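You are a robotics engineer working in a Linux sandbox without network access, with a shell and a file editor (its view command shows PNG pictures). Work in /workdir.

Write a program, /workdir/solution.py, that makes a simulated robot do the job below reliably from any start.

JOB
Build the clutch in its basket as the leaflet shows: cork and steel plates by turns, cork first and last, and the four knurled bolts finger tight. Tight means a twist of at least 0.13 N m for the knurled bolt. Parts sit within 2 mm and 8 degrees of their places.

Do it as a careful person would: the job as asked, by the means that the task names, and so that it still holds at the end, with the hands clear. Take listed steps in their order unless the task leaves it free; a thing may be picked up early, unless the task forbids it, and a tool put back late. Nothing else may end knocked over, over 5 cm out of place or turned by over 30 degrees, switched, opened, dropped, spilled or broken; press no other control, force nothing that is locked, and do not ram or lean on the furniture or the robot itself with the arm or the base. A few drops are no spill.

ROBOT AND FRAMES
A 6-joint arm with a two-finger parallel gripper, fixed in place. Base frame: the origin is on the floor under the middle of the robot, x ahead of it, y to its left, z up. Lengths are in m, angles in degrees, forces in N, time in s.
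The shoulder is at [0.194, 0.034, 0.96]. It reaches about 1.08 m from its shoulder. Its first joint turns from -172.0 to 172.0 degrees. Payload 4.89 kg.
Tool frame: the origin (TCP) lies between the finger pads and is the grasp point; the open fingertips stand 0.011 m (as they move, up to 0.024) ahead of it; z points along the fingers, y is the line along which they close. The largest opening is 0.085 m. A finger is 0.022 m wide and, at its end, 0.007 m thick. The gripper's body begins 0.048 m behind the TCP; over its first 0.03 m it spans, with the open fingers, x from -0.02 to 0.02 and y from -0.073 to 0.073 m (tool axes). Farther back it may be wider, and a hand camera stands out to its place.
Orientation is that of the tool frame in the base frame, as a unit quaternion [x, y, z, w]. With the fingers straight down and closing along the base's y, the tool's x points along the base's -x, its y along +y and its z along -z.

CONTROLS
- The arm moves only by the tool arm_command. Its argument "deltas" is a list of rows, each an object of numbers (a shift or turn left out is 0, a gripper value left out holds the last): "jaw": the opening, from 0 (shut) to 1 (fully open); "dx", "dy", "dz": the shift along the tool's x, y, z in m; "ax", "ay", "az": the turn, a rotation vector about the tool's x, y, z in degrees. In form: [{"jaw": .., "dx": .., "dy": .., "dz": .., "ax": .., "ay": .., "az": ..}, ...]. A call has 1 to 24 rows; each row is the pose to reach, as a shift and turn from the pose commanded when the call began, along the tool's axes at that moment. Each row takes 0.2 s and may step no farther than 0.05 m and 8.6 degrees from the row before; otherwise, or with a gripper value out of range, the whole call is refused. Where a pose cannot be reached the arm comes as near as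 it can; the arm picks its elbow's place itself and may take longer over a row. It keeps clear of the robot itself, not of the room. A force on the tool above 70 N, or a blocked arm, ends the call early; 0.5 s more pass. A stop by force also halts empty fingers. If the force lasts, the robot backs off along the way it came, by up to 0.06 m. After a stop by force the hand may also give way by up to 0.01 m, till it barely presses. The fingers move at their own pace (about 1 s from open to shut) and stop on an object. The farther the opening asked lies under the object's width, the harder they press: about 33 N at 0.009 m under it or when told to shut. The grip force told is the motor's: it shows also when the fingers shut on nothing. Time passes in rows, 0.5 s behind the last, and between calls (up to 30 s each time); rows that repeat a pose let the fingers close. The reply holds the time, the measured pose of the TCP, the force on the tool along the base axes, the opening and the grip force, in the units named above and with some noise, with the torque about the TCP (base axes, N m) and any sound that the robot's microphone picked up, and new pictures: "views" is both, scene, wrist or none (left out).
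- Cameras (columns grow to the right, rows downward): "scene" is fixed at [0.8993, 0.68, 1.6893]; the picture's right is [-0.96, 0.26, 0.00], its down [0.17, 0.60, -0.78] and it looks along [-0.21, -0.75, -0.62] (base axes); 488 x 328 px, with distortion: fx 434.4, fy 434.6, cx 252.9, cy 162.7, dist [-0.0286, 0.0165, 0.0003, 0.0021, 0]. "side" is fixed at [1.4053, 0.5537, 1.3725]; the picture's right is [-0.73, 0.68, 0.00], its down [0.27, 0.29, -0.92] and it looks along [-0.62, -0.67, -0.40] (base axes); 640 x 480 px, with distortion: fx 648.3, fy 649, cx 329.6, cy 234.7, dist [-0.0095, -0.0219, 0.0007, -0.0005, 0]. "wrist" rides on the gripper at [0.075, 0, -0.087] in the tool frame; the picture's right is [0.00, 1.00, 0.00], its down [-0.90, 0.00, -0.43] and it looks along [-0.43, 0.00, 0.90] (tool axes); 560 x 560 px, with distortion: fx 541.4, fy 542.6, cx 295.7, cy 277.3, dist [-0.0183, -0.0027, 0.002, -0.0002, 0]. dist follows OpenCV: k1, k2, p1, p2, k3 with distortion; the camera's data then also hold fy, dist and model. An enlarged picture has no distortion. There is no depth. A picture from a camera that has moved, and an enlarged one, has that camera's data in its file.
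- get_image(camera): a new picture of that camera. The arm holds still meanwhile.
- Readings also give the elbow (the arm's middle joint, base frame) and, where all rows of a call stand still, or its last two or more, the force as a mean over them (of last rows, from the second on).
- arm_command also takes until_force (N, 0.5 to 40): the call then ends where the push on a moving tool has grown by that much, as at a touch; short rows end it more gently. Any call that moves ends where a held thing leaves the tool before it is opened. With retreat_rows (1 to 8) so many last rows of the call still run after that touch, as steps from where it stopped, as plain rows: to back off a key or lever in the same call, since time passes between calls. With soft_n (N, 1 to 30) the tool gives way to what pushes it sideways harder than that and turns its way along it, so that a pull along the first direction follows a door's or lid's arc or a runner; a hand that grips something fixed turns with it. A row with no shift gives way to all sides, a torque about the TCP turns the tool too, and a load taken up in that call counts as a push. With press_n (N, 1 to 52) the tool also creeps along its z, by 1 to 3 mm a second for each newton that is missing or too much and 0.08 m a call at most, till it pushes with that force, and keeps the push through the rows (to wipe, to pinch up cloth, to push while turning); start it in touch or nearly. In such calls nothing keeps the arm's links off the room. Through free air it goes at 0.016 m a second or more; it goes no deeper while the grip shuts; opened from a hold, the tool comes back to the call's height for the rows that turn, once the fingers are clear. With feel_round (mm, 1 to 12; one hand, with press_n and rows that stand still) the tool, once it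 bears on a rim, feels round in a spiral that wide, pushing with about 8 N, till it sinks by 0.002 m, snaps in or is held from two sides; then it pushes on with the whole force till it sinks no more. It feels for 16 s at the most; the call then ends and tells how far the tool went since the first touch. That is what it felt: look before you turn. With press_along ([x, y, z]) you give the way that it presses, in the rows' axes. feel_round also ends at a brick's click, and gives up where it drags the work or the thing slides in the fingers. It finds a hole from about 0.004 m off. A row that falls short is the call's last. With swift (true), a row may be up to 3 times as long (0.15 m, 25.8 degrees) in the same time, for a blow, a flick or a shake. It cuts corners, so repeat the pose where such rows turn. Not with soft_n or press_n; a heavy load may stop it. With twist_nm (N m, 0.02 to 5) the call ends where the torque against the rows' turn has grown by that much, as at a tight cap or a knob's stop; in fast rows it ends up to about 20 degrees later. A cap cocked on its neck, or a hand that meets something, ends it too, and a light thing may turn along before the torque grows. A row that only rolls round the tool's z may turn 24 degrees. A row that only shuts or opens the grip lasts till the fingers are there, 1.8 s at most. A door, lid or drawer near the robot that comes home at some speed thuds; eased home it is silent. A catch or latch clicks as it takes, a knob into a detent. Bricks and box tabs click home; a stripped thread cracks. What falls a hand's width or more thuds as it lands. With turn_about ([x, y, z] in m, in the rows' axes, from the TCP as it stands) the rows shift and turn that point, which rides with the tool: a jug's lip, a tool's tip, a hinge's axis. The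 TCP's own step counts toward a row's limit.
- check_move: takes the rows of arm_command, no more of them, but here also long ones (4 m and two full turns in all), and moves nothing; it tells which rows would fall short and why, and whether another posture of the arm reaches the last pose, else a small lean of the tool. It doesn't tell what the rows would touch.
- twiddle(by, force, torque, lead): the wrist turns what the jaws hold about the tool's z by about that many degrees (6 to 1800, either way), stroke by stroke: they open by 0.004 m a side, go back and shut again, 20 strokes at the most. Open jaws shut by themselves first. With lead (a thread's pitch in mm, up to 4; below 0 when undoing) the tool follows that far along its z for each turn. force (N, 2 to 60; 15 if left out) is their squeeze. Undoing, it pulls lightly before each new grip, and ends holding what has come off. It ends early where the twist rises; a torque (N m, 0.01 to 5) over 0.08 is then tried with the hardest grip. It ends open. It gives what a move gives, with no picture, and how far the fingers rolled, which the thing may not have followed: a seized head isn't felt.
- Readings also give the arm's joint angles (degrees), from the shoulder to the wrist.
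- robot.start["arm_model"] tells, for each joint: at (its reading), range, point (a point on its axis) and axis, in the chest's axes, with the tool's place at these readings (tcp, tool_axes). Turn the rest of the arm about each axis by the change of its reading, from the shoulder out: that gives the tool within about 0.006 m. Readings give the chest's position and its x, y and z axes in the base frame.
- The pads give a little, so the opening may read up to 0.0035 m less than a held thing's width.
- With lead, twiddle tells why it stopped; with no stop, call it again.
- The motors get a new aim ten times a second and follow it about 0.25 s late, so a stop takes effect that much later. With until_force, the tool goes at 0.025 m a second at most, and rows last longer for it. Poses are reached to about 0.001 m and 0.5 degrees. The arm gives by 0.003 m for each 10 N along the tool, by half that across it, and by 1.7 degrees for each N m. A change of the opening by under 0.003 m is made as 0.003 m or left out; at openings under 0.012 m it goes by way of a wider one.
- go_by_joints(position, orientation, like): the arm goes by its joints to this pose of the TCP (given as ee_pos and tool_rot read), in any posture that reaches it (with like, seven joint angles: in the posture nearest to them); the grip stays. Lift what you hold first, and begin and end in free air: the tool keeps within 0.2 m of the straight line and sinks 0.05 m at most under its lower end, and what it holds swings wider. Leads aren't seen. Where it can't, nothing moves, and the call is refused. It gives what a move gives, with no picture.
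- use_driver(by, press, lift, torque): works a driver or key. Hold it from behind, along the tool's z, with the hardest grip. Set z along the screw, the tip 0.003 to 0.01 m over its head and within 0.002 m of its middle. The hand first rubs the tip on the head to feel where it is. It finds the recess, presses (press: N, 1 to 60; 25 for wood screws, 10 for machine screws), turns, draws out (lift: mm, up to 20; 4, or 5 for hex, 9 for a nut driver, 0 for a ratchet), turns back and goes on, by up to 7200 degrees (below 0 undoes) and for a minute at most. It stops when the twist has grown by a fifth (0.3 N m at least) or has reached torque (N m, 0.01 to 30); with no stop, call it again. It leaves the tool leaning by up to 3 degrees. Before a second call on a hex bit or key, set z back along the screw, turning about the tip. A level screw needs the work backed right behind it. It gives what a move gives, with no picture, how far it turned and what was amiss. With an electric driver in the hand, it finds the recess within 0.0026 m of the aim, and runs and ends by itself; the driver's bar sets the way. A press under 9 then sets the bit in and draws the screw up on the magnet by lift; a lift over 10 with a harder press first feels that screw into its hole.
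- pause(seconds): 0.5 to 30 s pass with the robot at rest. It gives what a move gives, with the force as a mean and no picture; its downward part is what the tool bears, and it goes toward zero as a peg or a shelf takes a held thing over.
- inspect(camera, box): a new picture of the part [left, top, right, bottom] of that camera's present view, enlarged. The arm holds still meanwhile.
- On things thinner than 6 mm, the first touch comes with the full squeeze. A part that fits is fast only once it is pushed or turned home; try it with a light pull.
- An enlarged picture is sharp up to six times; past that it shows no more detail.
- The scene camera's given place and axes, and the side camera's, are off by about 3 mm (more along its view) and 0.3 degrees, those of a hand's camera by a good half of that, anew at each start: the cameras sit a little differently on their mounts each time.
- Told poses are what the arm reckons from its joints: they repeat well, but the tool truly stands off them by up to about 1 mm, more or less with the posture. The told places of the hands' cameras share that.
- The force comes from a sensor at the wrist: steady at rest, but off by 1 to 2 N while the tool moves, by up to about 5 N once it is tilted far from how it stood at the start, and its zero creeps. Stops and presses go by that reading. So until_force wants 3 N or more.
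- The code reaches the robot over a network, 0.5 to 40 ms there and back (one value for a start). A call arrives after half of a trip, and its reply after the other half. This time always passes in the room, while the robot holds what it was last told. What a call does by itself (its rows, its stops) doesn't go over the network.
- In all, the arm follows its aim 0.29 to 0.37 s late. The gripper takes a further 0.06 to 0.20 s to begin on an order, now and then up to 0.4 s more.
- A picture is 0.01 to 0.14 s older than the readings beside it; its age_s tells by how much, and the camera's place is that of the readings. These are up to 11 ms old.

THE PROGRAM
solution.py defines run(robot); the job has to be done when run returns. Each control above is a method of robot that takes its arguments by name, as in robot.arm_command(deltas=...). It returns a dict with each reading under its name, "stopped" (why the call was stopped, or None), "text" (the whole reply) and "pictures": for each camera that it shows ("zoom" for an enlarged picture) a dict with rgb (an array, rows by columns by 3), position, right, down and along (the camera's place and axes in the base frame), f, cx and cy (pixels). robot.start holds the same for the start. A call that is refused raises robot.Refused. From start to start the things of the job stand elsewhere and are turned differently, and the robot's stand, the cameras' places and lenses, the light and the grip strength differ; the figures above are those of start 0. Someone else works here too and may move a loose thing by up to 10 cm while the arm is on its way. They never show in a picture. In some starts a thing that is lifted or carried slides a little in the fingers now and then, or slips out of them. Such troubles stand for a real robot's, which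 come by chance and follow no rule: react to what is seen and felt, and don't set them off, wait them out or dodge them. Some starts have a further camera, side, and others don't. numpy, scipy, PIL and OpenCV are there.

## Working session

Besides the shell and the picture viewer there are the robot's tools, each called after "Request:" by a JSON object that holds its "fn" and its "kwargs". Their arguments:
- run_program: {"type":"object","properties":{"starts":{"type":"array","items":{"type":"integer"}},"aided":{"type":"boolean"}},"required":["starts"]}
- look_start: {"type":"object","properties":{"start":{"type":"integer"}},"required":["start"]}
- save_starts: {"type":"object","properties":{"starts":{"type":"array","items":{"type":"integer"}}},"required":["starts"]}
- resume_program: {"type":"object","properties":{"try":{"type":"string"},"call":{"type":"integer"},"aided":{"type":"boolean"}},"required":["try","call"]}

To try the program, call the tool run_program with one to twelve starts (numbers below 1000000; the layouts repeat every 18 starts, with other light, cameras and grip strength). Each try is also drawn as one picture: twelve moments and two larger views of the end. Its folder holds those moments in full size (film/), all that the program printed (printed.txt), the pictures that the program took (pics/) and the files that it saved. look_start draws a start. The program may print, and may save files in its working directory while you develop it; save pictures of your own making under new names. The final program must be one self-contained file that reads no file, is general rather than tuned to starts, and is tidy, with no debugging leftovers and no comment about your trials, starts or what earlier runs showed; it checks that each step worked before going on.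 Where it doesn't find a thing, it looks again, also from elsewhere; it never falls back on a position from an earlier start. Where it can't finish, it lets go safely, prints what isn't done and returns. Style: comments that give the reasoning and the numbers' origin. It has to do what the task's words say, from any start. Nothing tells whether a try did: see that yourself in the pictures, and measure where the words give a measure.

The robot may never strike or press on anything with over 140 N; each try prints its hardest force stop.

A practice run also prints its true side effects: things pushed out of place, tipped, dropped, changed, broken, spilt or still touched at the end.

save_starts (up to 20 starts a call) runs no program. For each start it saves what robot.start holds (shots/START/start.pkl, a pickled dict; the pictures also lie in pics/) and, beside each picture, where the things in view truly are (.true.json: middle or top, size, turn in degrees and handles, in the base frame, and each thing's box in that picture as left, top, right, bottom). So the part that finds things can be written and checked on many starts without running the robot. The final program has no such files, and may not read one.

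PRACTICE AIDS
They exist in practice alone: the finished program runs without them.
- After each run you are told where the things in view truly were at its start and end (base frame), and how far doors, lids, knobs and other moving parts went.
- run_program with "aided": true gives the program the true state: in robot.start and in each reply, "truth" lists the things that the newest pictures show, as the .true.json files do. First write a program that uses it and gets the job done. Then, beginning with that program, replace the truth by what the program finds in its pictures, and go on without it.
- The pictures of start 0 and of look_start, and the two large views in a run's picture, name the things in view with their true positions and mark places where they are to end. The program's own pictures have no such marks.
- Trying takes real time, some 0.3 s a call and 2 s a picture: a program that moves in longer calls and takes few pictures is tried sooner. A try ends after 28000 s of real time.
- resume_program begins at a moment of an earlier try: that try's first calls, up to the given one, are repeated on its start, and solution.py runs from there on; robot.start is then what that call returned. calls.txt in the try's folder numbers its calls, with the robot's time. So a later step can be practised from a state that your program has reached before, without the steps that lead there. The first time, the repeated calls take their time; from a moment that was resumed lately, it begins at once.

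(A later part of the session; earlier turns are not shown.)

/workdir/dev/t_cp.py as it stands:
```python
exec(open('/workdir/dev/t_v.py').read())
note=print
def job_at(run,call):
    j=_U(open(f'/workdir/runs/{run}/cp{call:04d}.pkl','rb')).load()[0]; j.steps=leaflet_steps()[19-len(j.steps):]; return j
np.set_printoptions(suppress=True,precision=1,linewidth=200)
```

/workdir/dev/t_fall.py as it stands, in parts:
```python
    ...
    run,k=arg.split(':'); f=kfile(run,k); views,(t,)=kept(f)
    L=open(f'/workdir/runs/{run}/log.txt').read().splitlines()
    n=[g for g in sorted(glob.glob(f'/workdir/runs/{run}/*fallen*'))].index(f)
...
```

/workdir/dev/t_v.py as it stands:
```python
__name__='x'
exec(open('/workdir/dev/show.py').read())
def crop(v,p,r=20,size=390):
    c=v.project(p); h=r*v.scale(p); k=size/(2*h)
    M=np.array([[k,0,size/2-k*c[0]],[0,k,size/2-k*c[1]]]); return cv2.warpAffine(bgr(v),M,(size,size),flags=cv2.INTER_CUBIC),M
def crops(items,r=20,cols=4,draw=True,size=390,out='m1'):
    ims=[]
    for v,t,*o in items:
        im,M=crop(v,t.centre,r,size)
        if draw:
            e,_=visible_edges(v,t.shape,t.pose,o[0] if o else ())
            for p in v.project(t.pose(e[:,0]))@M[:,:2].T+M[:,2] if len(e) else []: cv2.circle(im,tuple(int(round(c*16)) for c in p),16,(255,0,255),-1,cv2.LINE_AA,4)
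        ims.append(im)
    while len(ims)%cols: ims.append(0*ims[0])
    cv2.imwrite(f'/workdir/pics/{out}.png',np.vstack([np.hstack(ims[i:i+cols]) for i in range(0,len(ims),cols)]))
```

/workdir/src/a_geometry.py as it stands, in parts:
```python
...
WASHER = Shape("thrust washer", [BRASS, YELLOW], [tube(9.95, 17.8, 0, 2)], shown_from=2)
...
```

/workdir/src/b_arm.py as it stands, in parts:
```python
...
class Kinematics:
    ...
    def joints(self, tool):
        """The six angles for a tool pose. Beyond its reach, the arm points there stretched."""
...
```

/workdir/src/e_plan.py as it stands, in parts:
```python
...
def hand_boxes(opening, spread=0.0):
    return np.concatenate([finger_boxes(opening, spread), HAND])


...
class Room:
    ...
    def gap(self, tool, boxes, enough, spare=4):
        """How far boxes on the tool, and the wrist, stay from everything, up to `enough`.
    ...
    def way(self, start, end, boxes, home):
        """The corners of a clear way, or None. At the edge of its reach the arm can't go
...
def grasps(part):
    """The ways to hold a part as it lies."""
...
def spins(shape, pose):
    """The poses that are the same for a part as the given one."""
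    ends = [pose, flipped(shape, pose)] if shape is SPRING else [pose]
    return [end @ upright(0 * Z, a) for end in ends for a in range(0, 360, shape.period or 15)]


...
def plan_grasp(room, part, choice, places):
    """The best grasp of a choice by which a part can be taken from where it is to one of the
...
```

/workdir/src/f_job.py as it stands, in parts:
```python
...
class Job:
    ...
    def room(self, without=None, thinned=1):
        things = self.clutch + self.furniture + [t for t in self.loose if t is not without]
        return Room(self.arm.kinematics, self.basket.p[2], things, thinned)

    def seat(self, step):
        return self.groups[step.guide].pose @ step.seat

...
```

View /workdir/pics/m1.png

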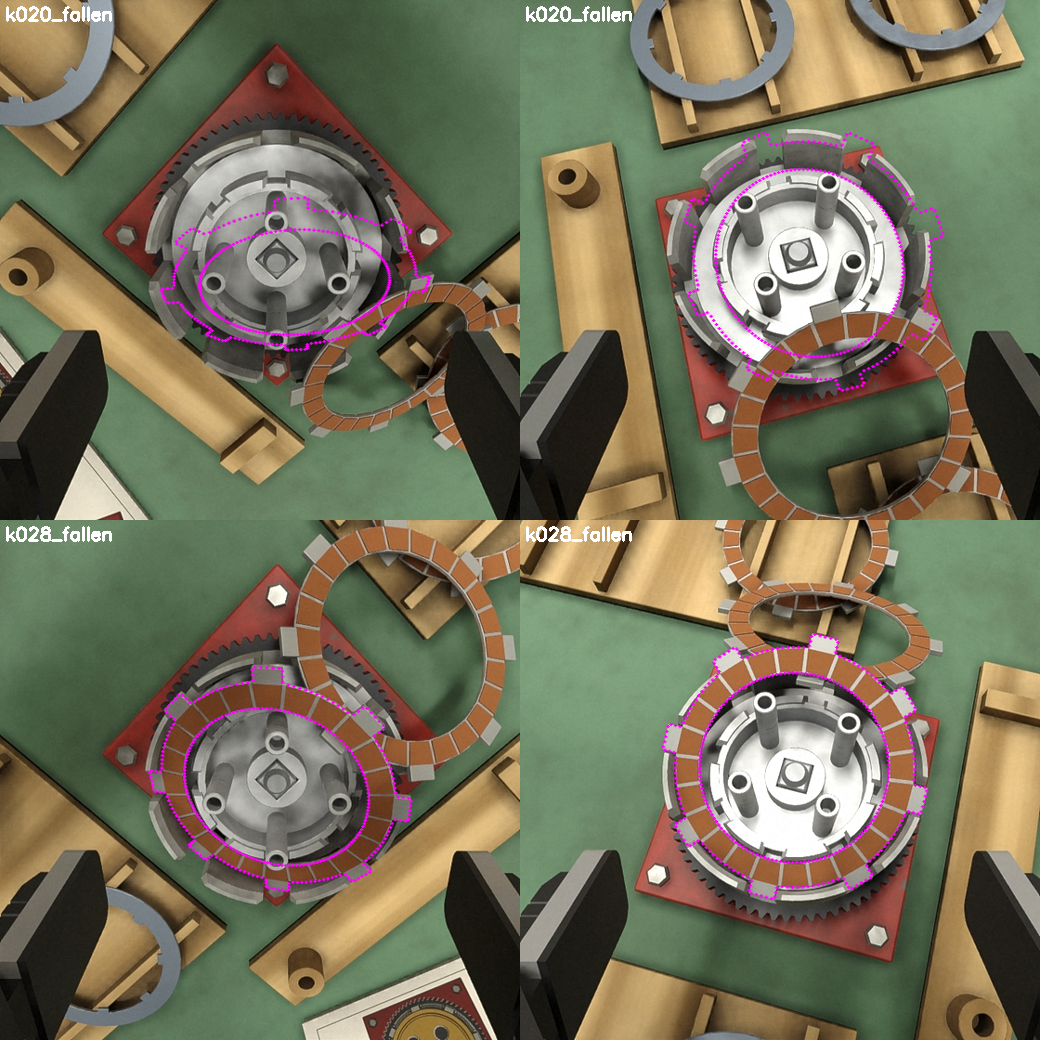

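```bash
cd /workdir && cat src/c_vision.py
```

```text
# --------------------------------------------------------------------------------------------
# Pictures, and fitting shapes to them
# --------------------------------------------------------------------------------------------

class View:
    """A picture without distortion, with its camera. Only hand pictures have an opening."""

    def __init__(self, picture, mount=Pose(), opening=None, cast=None):
        self.f, self.centre = picture["f"], np.array([picture["cx"], picture["cy"]])
        self.rgb = picture["rgb"]
        self.matrix = np.array([[self.f, 0, self.centre[0]], [0, self.f, self.centre[1]], [0, 0, 1]])
        if "dist" in picture:
            given = self.matrix * [[1, 1, 1], [1, picture["fy"] / self.f, 1], [1, 1, 1]]
            maps = cv2.initUndistortRectifyMap(given, np.array(picture["dist"]), None, self.matrix,
                                               self.rgb.shape[1::-1], cv2.CV_32FC1)
            self.rgb = cv2.remap(self.rgb, *maps, cv2.INTER_CUBIC, borderMode=cv2.BORDER_REPLICATE)
        axes = np.array([picture["right"], picture["down"], picture["along"]]).T
        self.told = Pose(1000 * np.array(picture["position"]), Rotation.from_matrix(axes).as_matrix())
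        self.camera = self.told @ mount
        self.tool = self.told @ CAMERA.inverse()
        self.opening, self.cast = opening, cast

    def project(self, points):
        c = self.camera.local(points)
        return self.centre + self.f * c[..., :2] / c[..., 2:]

    def sample_shifted(self, image, points, shifts):
        """An image's values at the points (columns) after each shift (rows); 0 out of its frame."""
        points, shifts = (np.float32(v @ self.matrix.T).T for v in (self.camera.local(points), shifts @ self.camera.R))
        u, v, depth = points[:, None] + shifts[:, :, None]
        return cv2.remap(image, u / depth, v / depth, cv2.INTER_LINEAR)

    def on_plane(self, pixels, z):
        rays = (pixels - self.centre) / self.f @ self.camera.R[:, :2].T + self.camera.axis
        return self.camera.p + rays * (z - self.camera.p[2]) / rays[..., 2:]

    def scale(self, point):
        """Pixels to the millimetre at a point."""
        return self.f / self.camera.local(point)[2]

    def frames(self, pixels, margin=3):
        return ((pixels > margin) & (pixels < np.array(self.rgb.shape[1::-1]) - margin)).all(-1)

    def behind_fingers(self, points, margin=0.5):
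        hidden = np.zeros(points.shape[:-1], bool)
        if self.opening is not None:
            eye = self.tool.local(self.camera.p)
            ray = self.tool.local(points) - eye + 1e-6
            for low, high in finger_boxes(self.opening):
                a, b = (low - margin - eye) / ray, (high + margin - eye) / ray
                enter = np.minimum(a, b).max(-1)
                hidden |= (enter < np.maximum(a, b).min(-1)) & (enter < 1)
        return hidden

    @functools.lru_cache(maxsize=10)
    def smooth(self, blur):
        return cv2.GaussianBlur(self.rgb.astype(np.float32), (0, 0), blur)

    @functools.lru_cache(maxsize=4)
    def grain(self, blur):
        """The direction of the edges (as cosine and sine of twice their normal's angle), with a
        length of 1 at a clear edge and 0 where there is none, spread out by a blur."""
        gx, gy = (cv2.Sobel(self.smooth(max(0.8, blur / 2)), cv2.CV_32F, *d) for d in ((1, 0), (0, 1)))
        xx, yy, xy = (gx * gx).sum(2), (gy * gy).sum(2), (gx * gy).sum(2)
        faint = (36 / max(1, blur / 2)) ** 2
        return cv2.GaussianBlur(np.dstack([xx - yy, 2 * xy]) / (xx + yy + faint)[..., None], (0, 0), blur)

    def tints(self):
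        """Red against green, blue against green, and brightness, as logarithms."""
        r, g, b = np.moveaxis(np.log(self.smooth(0.8) + 4), 2, 0)
        return np.dstack([r - g, b - g, g])

    def own_cast(self):
        """The light's and camera's colour cast, from the green bench, whose tints are -0.2 and
        -0.25 where steel shows grey. A warm or cold cast hardly changes their sum."""
        tints = self.tints().reshape(-1, 3)
        red, blue, light = tints.T
        green = (red + blue < -0.32) & (abs(red - blue) < 0.6) & (light > 3.6)
        return np.median(tints[green], 0) + [0.2, 0.25, 0] if green.mean() > 0.02 else np.array([0, 0, 4.7])

    def labels(self):
        """The material at each pixel. The limits lie midway between the materials' tints."""
        cast = self.own_cast() if self.cast is None else self.cast
        red, blue, light = np.moveaxis(self.tints() - cast, 2, 0)
        grey = (abs(red - 0.01) < 0.11) & (blue > -0.13)
        labels = np.select(
            [(red > 0.36) & (blue > -0.45 * red),
             (light < -0.75) & (blue > -0.3) & (red > -0.16) | (light < -1.15) & (blue > -0.4),
             (red < -0.1) & (blue < -0.13) & (blue > -0.5),
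             grey & (light < -0.12),
             grey,
             blue < -1.15,
             (red > 0.05) & (blue < np.maximum(0.3 * light - 0.62, -0.7)),
             (red > 0.17) & (blue > -1.3 * red),
             (red > 0.12) & (blue < -0.24)],
            [RED, BLACK, GREEN, DARK, GREY, YELLOW, BRASS, BROWN, WOOD], MIXED).astype(np.uint8)
        for box in [] if self.opening is None else finger_boxes(self.opening):
            corners = self.tool(list(itertools.product(*(box + [[-1.5], [1.5]]).T)))
            # What lies beside or behind the lens is out of the picture anyway.
            corners += np.outer(np.clip(10 - self.camera.local(corners)[:, 2], 0, None), self.camera.axis)
            cv2.fillConvexPoly(labels, cv2.convexHull(self.project(corners).astype(np.int32)), UNSEEN)
        return labels

    def silhouette(self, thing, margin=0.0):
        points = thing.skin
        pixels = self.project(points[self.camera.local(points)[:, 2] > 20])
        mask = np.zeros(self.rgb.shape[:2], np.uint8)
        u, v = pixels[self.frames(pixels, 0)].astype(int).T
        mask[v, u] = 1
        scale = self.f / max(self.camera.local(points)[:, 2].min(), 80)
        size = 2 * round((0.6 * thing.shape.mesh + margin) * scale) + 1
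        return cv2.dilate(mask, cv2.getStructuringElement(cv2.MORPH_ELLIPSE, (size, size))) > 0


def sample(image, pixels):
    pixels = pixels.astype(np.float32)
    return cv2.remap(image, pixels[..., 0], pixels[..., 1], cv2.INTER_LINEAR,
                     borderMode=cv2.BORDER_REPLICATE)


def visible_edges(view, shape, pose, others=(), creases=True, most=900):
    """The shape's edge samples that the camera sees, and which of them are outlines.
    `others` are things that may stand in the way."""
    point, _, n, m = shape.edges.transpose(1, 0, 2)
    sight = unit(pose.local(view.camera.p) - point)
    front_n, front_m = (n * sight).sum(1) > 0, (m * sight).sum(1) > 0
    outline = front_n != front_m
    keep = outline | (creases & front_n & front_m & ((n * m).sum(1) < 0.85))
    keep = np.flatnonzero(keep)[:most]  # the samples are stored in random order
    edges, outline, sight = shape.edges[keep], outline[keep], sight[keep]

    world = pose(edges[:, 0])
    keep = view.frames(view.project(world)) & ~view.behind_fingers(world)
    start = edges[:, 0] + 1.5 * shape.cell * unit(edges[:, 2] + edges[:, 3])
    rays = start[:, None] + np.geomspace(1, 90, 48)[:, None] * sight[:, None]
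    keep &= ~shape.holds(rays).any(1)
    for other in others:
        if level_distance(other.pose.p, pose.p) < other.shape.radius + shape.radius + 30:
            keep[keep] = ~other.shape.blocks((other.pose.inverse() @ pose)(rays[keep, 4:]))
    return edges[keep], outline[keep]


def picture_normals(view, pose, edges):
    """The pixels of edge samples, and the directions across the edges there."""
    pixel = view.project(pose(edges[:, 0]))
    along = unit(view.project(pose(edges[:, 0] + 0.1 * edges[:, 1])) - pixel)
    return pixel, along[:, ::-1] * [1, -1]


def find_edges(view, pixel, normal, reach):
    """Looks across each model edge, `reach` pixels either way, for a picture edge that runs
    the same way. Gives its offset, and a weight from 0 (none) to 1 (clear)."""
    steps = np.linspace(-1, 1, 17) * max(reach, 2.5)
    blur = 0.8 * 1.5 ** max(0, round(np.log(reach / 4) / np.log(1.5)))
    line, image = pixel[:, None] + steps[:, None] * normal[:, None], view.smooth(blur)
    # Scaled so that a step edge gives about its height in grey levels at any blur.
    across, aslant = (
        1.25 * np.hypot(blur, 1.2) * np.linalg.norm(sample(image, line + d) - sample(image, line - d), axis=2)
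        for d in (normal[:, None], normal[:, None, ::-1] * [1, -1]))
    left, mid, right = across[:, :-2], across[:, 1:-1], across[:, 2:]
    # Contrast counts only up to a point, so a near edge wins over a stronger one farther off.
    clear = np.clip(mid - 1.5 * aslant[:, 1:-1], 0, None)
    clear = clear ** 2 / (clear ** 2 + 15 ** 2) * (mid >= left) * (mid >= right)
    best = np.argmax(clear * mid ** 0.25 * np.exp(-(steps[1:-1] / steps[-1]) ** 2), axis=1)
    left, mid, right, clear = (v[np.arange(len(best)), best] for v in (left, mid, right, clear))
    between = np.clip(0.5 * (left - right) / np.minimum(left - 2 * mid + right, -1e-6), -1, 1)
    return steps[best + 1] + between * (steps[1] - steps[0]), clear


def edge_terms(view, shape, pose, reach, others):
    """Per edge sample: the point, how a shift of it changes its misfit, the misfit (mm across
    the line of sight) and the weight."""
    edges, outline = visible_edges(view, shape, pose, others, creases=reach < 2.5)
    if not len(edges):
        return np.zeros((0, 3)), np.zeros((0, 3)), np.zeros(0), np.zeros(0)
    pixel, normal = picture_normals(view, pose, edges)
    scale = view.scale(pose(shape.middle))
    offset, clear = find_edges(view, pixel, normal, reach * scale)
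    # A picture edge belongs to the nearest model edge that runs the same way, as with the
    # upper and lower edge of a thin plate.
    found = pixel + offset[:, None] * normal
    rival = cKDTree(pixel).query(found, np.minimum(np.arange(1, 5), len(pixel)))[1]
    apart = abs(((found[:, None] - pixel[rival]) * normal[rival]).sum(2))
    parallel = abs((normal[rival] * normal[:, None]).sum(2)) > 0.95
    clear = clear * ~(parallel & (apart < abs(offset[:, None]) - 0.25 * scale)).any(1)
    points = pose(edges[:, 0])
    slope = np.stack([((view.project(points + 0.01 * e) - pixel) * normal).sum(1)
                      for e in (X, Y, Z)], 1) / (0.01 * scale)
    misfit = offset / scale
    weight = clear * np.where(outline, 1, 0.7) / (1 + (misfit / max(0.4 * reach, 0.4 / scale)) ** 2)
    return points, slope, misfit, weight


EDGE_NOISE = 0.6  # mm; neighbouring samples err alike, so each counts for less than its scatter


def refine(views, shape, pose, play, others=(), reaches=(3, 2, 1.2, 0.7, 0.5)):
    """Moves a pose till the shape's edges lie on those of the pictures. `play` tells how far
    it may be off: level, in height, in tilt and in yaw."""
    level, height, tilt, yaw = play
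    stiffness = np.diag(1 / np.array([level, level, height, tilt, tilt, yaw]) ** 2)
    moved = np.zeros(6)
    for reach in np.repeat(reaches, 2):
        middle = pose(shape.middle)
        terms = [edge_terms(view, shape, pose, reach, others) for view in views]
        points, slope, misfit, weight = map(np.concatenate, zip(*terms))
        J = np.hstack([slope, np.radians(np.cross(points - middle, slope))])
        Jw = J.T * weight / EDGE_NOISE ** 2
        step = np.linalg.solve(Jw @ J + stiffness, Jw @ misfit - stiffness @ moved)
        if not shape.period:
            step[3:] -= pose.axis * (step[3:] @ pose.axis)
        moved += step
        pose = pose.turned(turn(step[3:]), middle) + step[:3]
    return pose


def support(views, shape, pose, others=(), within=0.5):
    """The share of the shape's visible outline that has a picture edge on it."""
    found = [np.zeros(5)]  # so that a few samples alone prove nothing
    for view in views:
        edges, _ = visible_edges(view, shape, pose, others, creases=False)
        if len(edges):
            near = max(within * view.scale(pose(shape.middle)), 1.0)
            offset, clear = find_edges(view, *picture_normals(view, pose, edges), 1.5 * near)
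            found.append(clear * (abs(offset) < near))
    return float(np.concatenate(found).mean())


def colour_share(views, shape, pose, others, colours):
    """The share of the shape's visible surface that has one of the colours."""
    points = pose(shape.skin[:400])
    hits = [np.zeros(3)]
    for view in views:
        rays = points[:, None] + np.arange(3, 60, 1.5)[:, None] * unit(view.camera.p - points)[:, None]
        pixels = view.project(points)
        seen = view.frames(pixels)
        for other in others:
            if level_distance(other.pose.p, pose.p) < other.shape.radius + shape.radius + 30:
                seen &= ~other.shape.blocks(other.pose.local(rays))
        labels = view.labels[tuple(np.rint(pixels[seen]).astype(int).T[::-1])]
        hits.append(np.isin(labels[labels != UNSEEN], colours))
    return float(np.concatenate(hits).mean())


def best_guesses(views, shape, guesses, shifts, blur, others=(), count=4):
    """Tries each guessed pose at each shift, by edges and colour; gives the best few.
    `shifts` may also be a function that gives them for a pose."""
    maps = [(view, view.grain(round(max(blur * view.scale(guesses[0](shape.middle)), 0.8), 1)),
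             cv2.blur(np.isin(view.labels, shape.colours).astype(np.float32), (3, 3))) for view in views]

    def at_its_best(pose):
        tried = shifts(pose) if callable(shifts) else shifts
        score = np.zeros(len(tried))
        for view, grain, paint in maps:
            edges = visible_edges(view, shape, pose, others, most=160)[0][:70]
            if len(edges) > 10:
                _, normal = picture_normals(view, pose, edges)
                double = np.stack([normal[:, 0] ** 2 - normal[:, 1] ** 2, 2 * normal.prod(1)], 1)
                grains = view.sample_shifted(grain, pose(edges[:, 0]), tried)
                score += grains.reshape(len(score), -1) @ np.float32(double.ravel()) / len(edges)
                score += 0.5 * view.sample_shifted(paint, pose(shape.skin[:40]), tried).mean(1)
        return -score.max(), pose + tried[score.argmax()]
    return [pose for _, pose in sorted(map(at_its_best, guesses), key=first)[:count]]


def calibrate(views, pose):
    """Fits the camera's place on its mount together with the basket's pose, from views of the
    basket with the tool turned and leaning in different ways."""
    # The task gives the mount's error as about 1.5 mm and 0.15 degrees.
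    stiffness = np.diag(1 / np.array([20, 20, 20, 0.05, 0.05, 3, 2, 2, 2, 0.2, 0.2, 0.2]) ** 2)
    moved, mount = np.zeros(12), Pose()
    for reach in np.repeat((4, 3, 2, 1.2, 0.7, 0.5), 2):
        H, g = stiffness.copy(), -stiffness @ moved
        for view in views:
            points, slope, misfit, weight = edge_terms(view, BASKET, pose, reach, ())
            eye = view.camera
            J = np.hstack([slope, np.radians(np.cross(points - pose.p, slope)), -slope @ eye.R,
                           -np.radians(np.cross(points - eye.p, slope)) @ eye.R])
            Jw = J.T * weight / EDGE_NOISE ** 2
            H, g = H + Jw @ J, g + Jw @ misfit
        step = np.linalg.solve(H, g)
        moved += step
        pose = pose.turned(turn(step[3:6]), pose.p) + step[:3]
        mount = mount @ Pose(step[6:9], turn(step[9:]))
        for view in views:
            view.camera = view.told @ mount
    return upright(pose.p, pose.yaw), mount
```

```bash
cd /workdir && grep -H "  fallen" runs/0[23]*/log.txt runs/04*/log.txt | sed 's#runs/##; s#/log.txt##' | cut -c1-130
```

```text
028_start19:[ 447  1233]   fallen spring 0.79 [ 34.2 -33.6  71.9] tilt 1
028_start20:[ 665  1996]   fallen bolt 0.85 [23.9  6.9 70.6] tilt 90
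028_start20:[ 737  2238]   fallen bolt 0.76 [49.2  5.  67.9] tilt 58
028_start32:[ 528  1531]   fallen bolt 0.83 [-1.  28.5 71. ] tilt 89
028_start35:[  96   258]   fallen thrust washer 0.92 [ 0.4 -0.6 34.2] tilt 3
028_start35:[ 133   352]   fallen thrust washer 0.92 [ 0.2 -0.5 34.3] tilt 3
029_start21:[  87   274]   fallen thrust washer 0.89 [-28.   -8.5  34. ] tilt 3
029_start21:[ 124   399]   fallen thrust washer 0.94 [-28.5  -8.5  34.6] tilt 2
029_start21:[ 161   519]   fallen thrust washer 0.93 [-28.1  -8.5  35.3] tilt 2
029_start22:[ 108   293]   fallen hub 0.41 [38.1 -2.6 80.9] tilt 1
029_start22:[ 141   426]   fallen hub 0.22 [36.3 -5.  75.2] tilt 7
029_start22:[ 174   548]   fallen hub 0.21 [36.8 -9.1 82.4] tilt 18
029_start24:[  86   240]   fallen thrust washer 0.94 [-21.2 -17.7  33.7] tilt 2
029_start24:[ 123   358]   fallen thrust washer 0.94 [-21.1 -17.7  34.1] tilt 3
029_start24:[ 160   511]   fallen thrust washer 0.94 [-21.1 -17.5  33.8] tilt 3
029_start25:[ 197   524]   fallen steel plate 0.88 [  2.7 168.3  18. ] tilt 0
029_start25:[ 256   679]   fallen steel plate 0.85 [-2.6 -0.7 64.7] tilt 19
029_start25:[ 313   835]   fallen steel plate 0.88 [-0.9 -1.7 64.9] tilt 19
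029_start26:[ 108   325]   fallen hub 0.18 [-1.6  4.1 73.5] tilt 28
029_start26:[ 141   477]   fallen hub 0.19 [ 5.8 -7.9 63.7] tilt 9
029_start26:[ 174   595]   fallen hub 0.2 [ 5.7 -8.  64.5] tilt 9
029_start27:[ 109   336]   fallen hub 0.18 [36.7  8.7 75.6] tilt 15
029_start27:[ 142   482]   fallen hub 0.19 [36.   6.  80.6] tilt 17
029_start27:[ 175   594]   fallen hub 0.18 [37.   6.9 86.1] tilt 9
029_start29:[ 258   715]   fallen cork plate 0.44 [-0.4  0.4 45.2] tilt 4
029_start29:[ 313   887]   fallen cork plate 0.76 [ 0.9  1.6 67.2] tilt 22
031_start21:[ 215   664]   fallen cork plate 0.77 [ 39.7 -32.1  52.4] tilt 43
031_start23:[ 169   514]   fallen cork plate 0.71 [ -7.  -64.4  44.7] tilt 51
031_start23:[ 323   977]   fallen cork plate 0.75 [ 41.9 -35.8  50.7] tilt 36
031_start24:[  88   272]   fallen thrust washer 0.95 [-22.5 -17.8  34.1] tilt 3
031_start24:[ 132   428]   fallen thrust washer 0.94 [-20.1 -20.9  33.6] tilt 3
031_start24:[ 176   596]   fallen thrust washer 0.93 [-20.5 -20.6  33.9] tilt 3
031_start25:[ 108   385]   fallen hub 0.18 [41.  -4.4 76.1] tilt 16
031_start25:[ 141   579]   fallen hub 0.21 [42.  -1.7 54.2] tilt 6
031_start25:[ 174   757]   fallen hub 0.74 [40.9 -1.1 91.1] tilt 0
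031_start25:[ 358  1274]   fallen steel plate 0.57 [-0.2 58.1 38.8] tilt 48
031_start25:[ 512  1744]   fallen thrust button 0.83 [ 6.   3.5 84.5] tilt 1
031_start26:[  86   276]   fallen thrust washer 0.94 [-24.3 -21.5  33.5] tilt 2
031_start26:[ 132   445]   fallen thrust washer 0.93 [-22.6 -23.4  33.3] tilt 2
031_start26:[ 178   610]   fallen thrust washer 0.93 [-21.5 -25.1  33.4] tilt 1
031_start29:[ 326   928]   fallen cork plate 0.78 [ 38.7 -31.6  52.4] tilt 45
032_start24:[  58   135]   fallen thrust washer 0.94 [-22.4 -17.6  34.2] tilt 2
033_start24:[  58    27]   fallen thrust washer 0.94 [-22.4 -17.6  34.1] tilt 2
034_start24:[  58    26]   fallen thrust washer 0.93 [-22.3 -17.6  34. ] tilt 2
038_start24:[  58    22]   fallen thrust washer 0.93 [-22.4 -17.6  34. ] tilt 2
040_start24:[  58    20]   fallen thrust washer 0.94 [-22.4 -17.6  34.1] tilt 2
040_start24:[  79    81]   fallen thrust washer 0.93 [-21.3 -18.9  34.3] tilt 2
040_start24:[  98   141]   fallen thrust washer 0.93 [-21.8 -20.4  34.4] tilt 1
040_start24:[ 118   210]   fallen thrust washer 0.93 [-22.5 -20.3  34.1] tilt 3
040_start24:[ 137   274]   fallen thrust washer 0.87 [-22.1 -19.9  33.9] tilt 2
040_start24:[ 145   317]   fallen thrust washer 0.94 [-22.  -20.   33.8] tilt 2
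043_start0:[ 161   369]   fallen cork plate 0.32 [  0.2 -11.   68.6] tilt 35
043_start0:[ 216   530]   fallen cork plate 0.85 [ 0.   1.6 66.6] tilt 20
043_start0:[ 271   676]   fallen cork plate 0.86 [ 0.4  0.4 60.4] tilt 16
```

```bash
cd /workdir && grep -vE "beside|^\[ *[0-9]+ +[0-9]+\]    (spring|bolt|steel|thrust b|pressure|hub|cork)" runs/043_start4/log.txt | cut -c1-190 | sed -n 1,40p; ls runs/043_start4/cp* | head; grep -vE "beside|^\[ *[0-9]+ +[0-9]+\]    (spring|bolt|steel|thrust b|pressure|hub|cork)" runs/043_start3/log.txt | cut -c1-190 | grep -A12 "== step 5"; python3 dev/show.py 043_start3 42
```

```text
[  16    20] basket [563.  349.  739.6] -135.0 [-0.1  -0.12 -2.42] [ 0.08 -0.05  0.02] 0.7599758238658949
[  41    57]    thrust washer [611. 456. 740.] 1.0 [612. 457. 758.] 0.76
[  41    71] survey 12 furniture 6 missing {}
[  41    71] == step 0 thrust washer k1 clock 51
[  45    85]   study thrust washer 0.94 [611.6 457.8 757.6] [-0.1  0.5 -0.4] tilt 1.9
[  45    85]    grasp cost 1.1 of 576
[  47    90]   hover 0.94 [-0.28 -0.3  -0.11] lean 0 spread 4.5
[  50    96]   gripped 35.5 of 35.6 short 0.0 [-0.2, -0.1, 0.9] 34.5
[  53   114]   set down thrust washer 0 4 [601. 659. 744.] short 2.4
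[  59   126]   study thrust washer 0.97 [600.4 659.2 739.5] [-0.7  0.5 -2.5] tilt 0.4
[  59   126]    grasp cost 38.8 of 576
[  61   130]   hover 0.93 [-0.29 -0.1  -0.05] lean 10 spread 2
[  65   136]   STOPPED arm_command stopped in row 1: the held thing left the tool; the commanded pose is now the measured one
[  65   136]   SHORT [-1.06982982 -0.09089285  3.72936505] [ 40.5994848   59.42112569  59.97346008 128.51734881  85.8996081  155.91904485] stopped in row 1: the held thing left the tool; the
[  65   136]   gripped 0.0 of 35.6 short -2.15 [1.0, 0.9, 1.2] 24.9
[  67   140] MISHAP the fingers missed the thrust washer k 5
[  71   147]   seat 0.02 [-0.46 -0.37  3.14] [-0.   0.1  0. ]
[  97   192]    thrust washer [600. 657. 740.] 0.99 [600. 659. 741.] 0.95
[  97   199] survey 12 furniture 6 missing {}
[ 101   216]   study thrust washer 0.96 [600.2 659.2 739.8] [ 0.2  0.5 -1.1] tilt 0.9
[ 101   216]    grasp cost 37.7 of 576
[ 101   218] MISHAP no clear way k 8
[ 105   225]   seat 0.01 [-0.43  0.19  0.24] [-0.1 -0.1  0. ]
[ 130   258]    thrust washer [599. 659. 739.] 0.92 [601. 660. 738.] 0.95
[ 130   266] survey 12 furniture 6 missing {}
[ 134   280]   study thrust washer 0.96 [600.3 659.1 739.6] [-1.  -1.   1.7] tilt 1.1
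[ 134   281]    grasp cost 38.2 of 576
[ 134   282] MISHAP no clear way k 11
[ 138   289]   seat 0.02 [ 0.44  0.77 -1.21] [ 0.1 -0.1  0. ]
[ 163   327]    thrust washer [598. 659. 740.] 0.74 [600. 659. 741.] 0.95
[ 163   334] survey 12 furniture 6 missing {}
[ 168   351]   study thrust washer 0.96 [600.3 659.3 739.9] [-0.   0.2 -0.6] tilt 1.0
[ 168   351]    grasp cost 40.8 of 576
[ 171   358]   hover 0.93 [-0.14  0.19  0.05] lean 10 spread 2
[ 175   363]   gripped 35.5 of 35.6 short -2.72 [-0.4, -0.8, 6.0] 35.0
[ 178   376]   load 0.9 moved [0.36 0.22 0.14] [ 0.6  0.6 -0.1]
[ 178   376]   aim [-0.7  -0.11 46.04] [-0.1  0.8 -0. ]
[ 180   380]   load 0.89 moved [ 0.12  0.07 -0.12] [ 0.1  0.1 -0. ]
[ 180   380]   aim [ 0.05  0.24 30.35] [-0.2  0.9  0. ]
[ 182   390]   end 1.0 drop 4 False [0.1, -0.2, 0.3]
runs/043_start4/cp0041.pkl
runs/043_start4/cp0067.pkl
runs/043_start4/cp0101.pkl
runs/043_start4/cp0134.pkl
runs/043_start4/cp0188.pkl
runs/043_start4/cp0211.pkl
runs/043_start4/cp0249.pkl
runs/043_start4/cp0289.pkl
runs/043_start4/cp0326.pkl
runs/043_start4/cp0364.pkl
[ 256   566] == step 5 steel plate k38 clock 431
[ 260   571]   study steel plate 0.92 [ 490.3 -638.4  758.4] [0.2 0.1 1. ] tilt 0.4
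[ 260   571]    grasp cost 5.1 of 256
[ 262   574]   hover 0.85 [-0.1   0.05 -0.03] lean 0 spread 4.5
[ 265   581]   gripped 14.4 of 14.1 short 0.0 [-0.3, 0.9, 0.2] 41.2
[ 268   595]   set down steel plate 0 4 [ 491. -421.  744.] short 2.2
[ 274   603]   study steel plate 0.94 [ 491.2 -421.4  740.1] [ 0.2  0.  -2.2] tilt 0.2
[ 274   603]    grasp cost 46.6 of 256
[ 276   606]   hover 0.8 [-0.04  0.22 -0.06] lean 15 spread 2
[ 278   609]   blocked 4.069332230029975
[ 279   610] MISHAP the fingers met something over the steel plate k 42
[ 283   615]   seat 0 [-0.12 -0.07 -1.33] [0.5 0.  0.3]
[ 308   661] survey 12 furniture 6 missing {}
```

View /workdir/pics/m1.png

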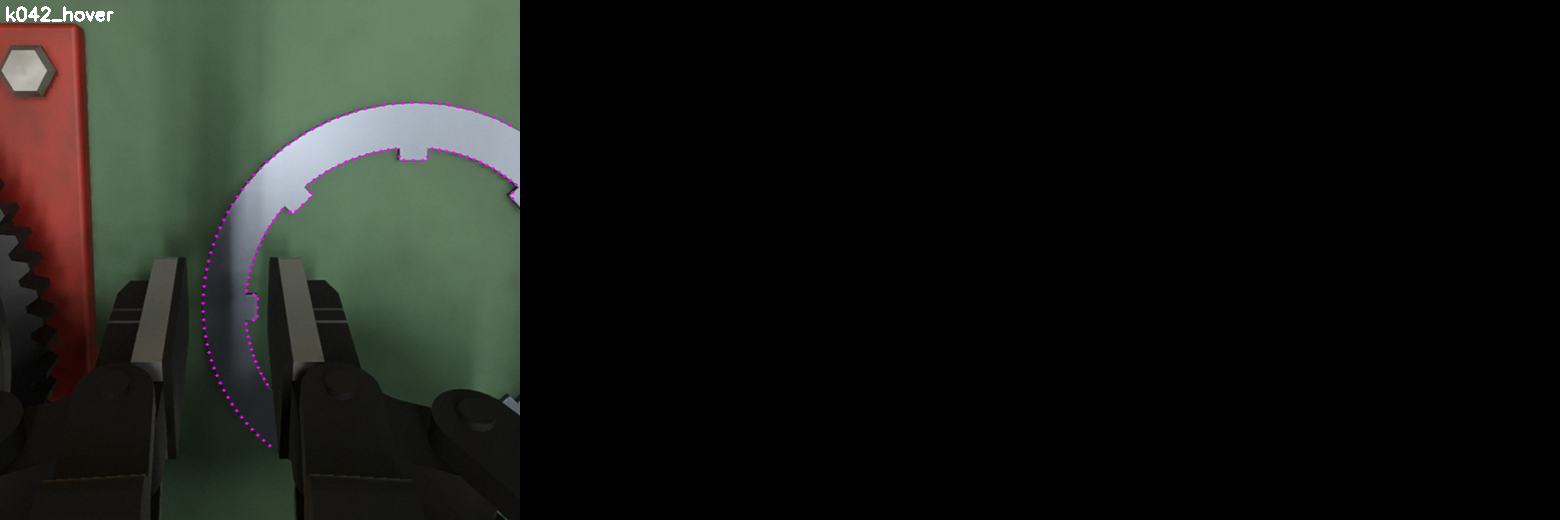

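```bash
cd /workdir && sed -n 276,281p runs/043_start3/calls.txt | cut -c1-420; cat > /tmp/t1.py <<'EOF'
exec(open('/workdir/dev/t_cp.py').read())
job=job_at('043_start4',101); arm=job.arm
part=[t for t in job.loose if t.shape is WASHER][0]; step=job.steps[0]
print(arm.aim.p, arm.kinematics.joints(arm.aim))
for i in range(6):
    g,spread=plan_grasp(job.room(part),part,grasps(part),spins(step.shape,job.seat(step)+step.drop*Z))
    tool=part.pose@g.tool; room=job.room(thinned=4); boxes=np.concatenate([hand_boxes(85),hand_boxes(g.width+4)])
    t=tool+15*Z
    print(arm.kinematics.joints(t), room.way(arm.aim,t,boxes,job.home) is not None, [round(room.gap(t+h*Z,boxes,30,2.5)) for h in (0,20,50,100,150,200,300)], job.room(part).gap(tool,hand_boxes(g.width,2),20))
print([(t.shape.name,t.pose.p,t.pose.yaw) for t in job.furniture])
EOF
python3 /tmp/t1.py
```

```text
276 466.5 s inspect
277 467.9 s arm_command
278 469.0 s arm_command
279 470.2 s arm_command
280 473.1 s arm_command
281 473.1 s inspect
[542.1 692.4 851. ] [ 57.2  60.8  50.8 114.1 132.9 -93.8]
   grasp cost 37.8 of 576
[ 39.5  59.1  56.2 120.3  81.3 119.9] True [10, 10, 9, 10, 12, 22, 30] 0.8055385831621606
   grasp cost 37.7 of 576
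[ 39.2  60.4  52.8 114.8  80.1  99.3] True [7, 10, 12, 18, 25, 30, 30] 0.8055385831621606
   grasp cost 37.7 of 576
[ 42.7  68.2  34.2  93.4  94.6 -26.9] False [6, 4, 4, 6, 12, 0, 0] 0.8055385831621606
   grasp cost 37.9 of 576
[ 43.1  67.6  35.5  95.1  96.  -36.5] True [7, 5, 9, 8, 13, 0, 0] 0.8055385831621606
   grasp cost 38.0 of 576
[ 40.   58.4  58.6 124.6  83.6 140.5] True [5, 4, 6, 6, 11, 23, 30] 0.8055385831621606
   grasp cost 37.7 of 576
[ 40.4  58.1  59.3 126.2  85.1 150.8] True [7, 2, 4, 6, 12, 25, 30] 0.805538583162047
[('leaflet', array([796. , 431.7, 739.5]), np.float64(-124.99154562594305)), ('board', array([351.2, 466.1, 739. ]), np.float64(-47.01510990464301)), ('board', array([695.9, 119.3, 739.5]), np.float64(-40.434620777566124)), ('board', array([204.2, 594.9, 739.2]), np.float64(-135.03474298792372)), ('board', array([809.2, -10.6, 739.4]), np.float64(-134.91716797800177)), ('board', array([677.1, 403.5, 739.3]), np.float64(-39.275589604048726))]
```

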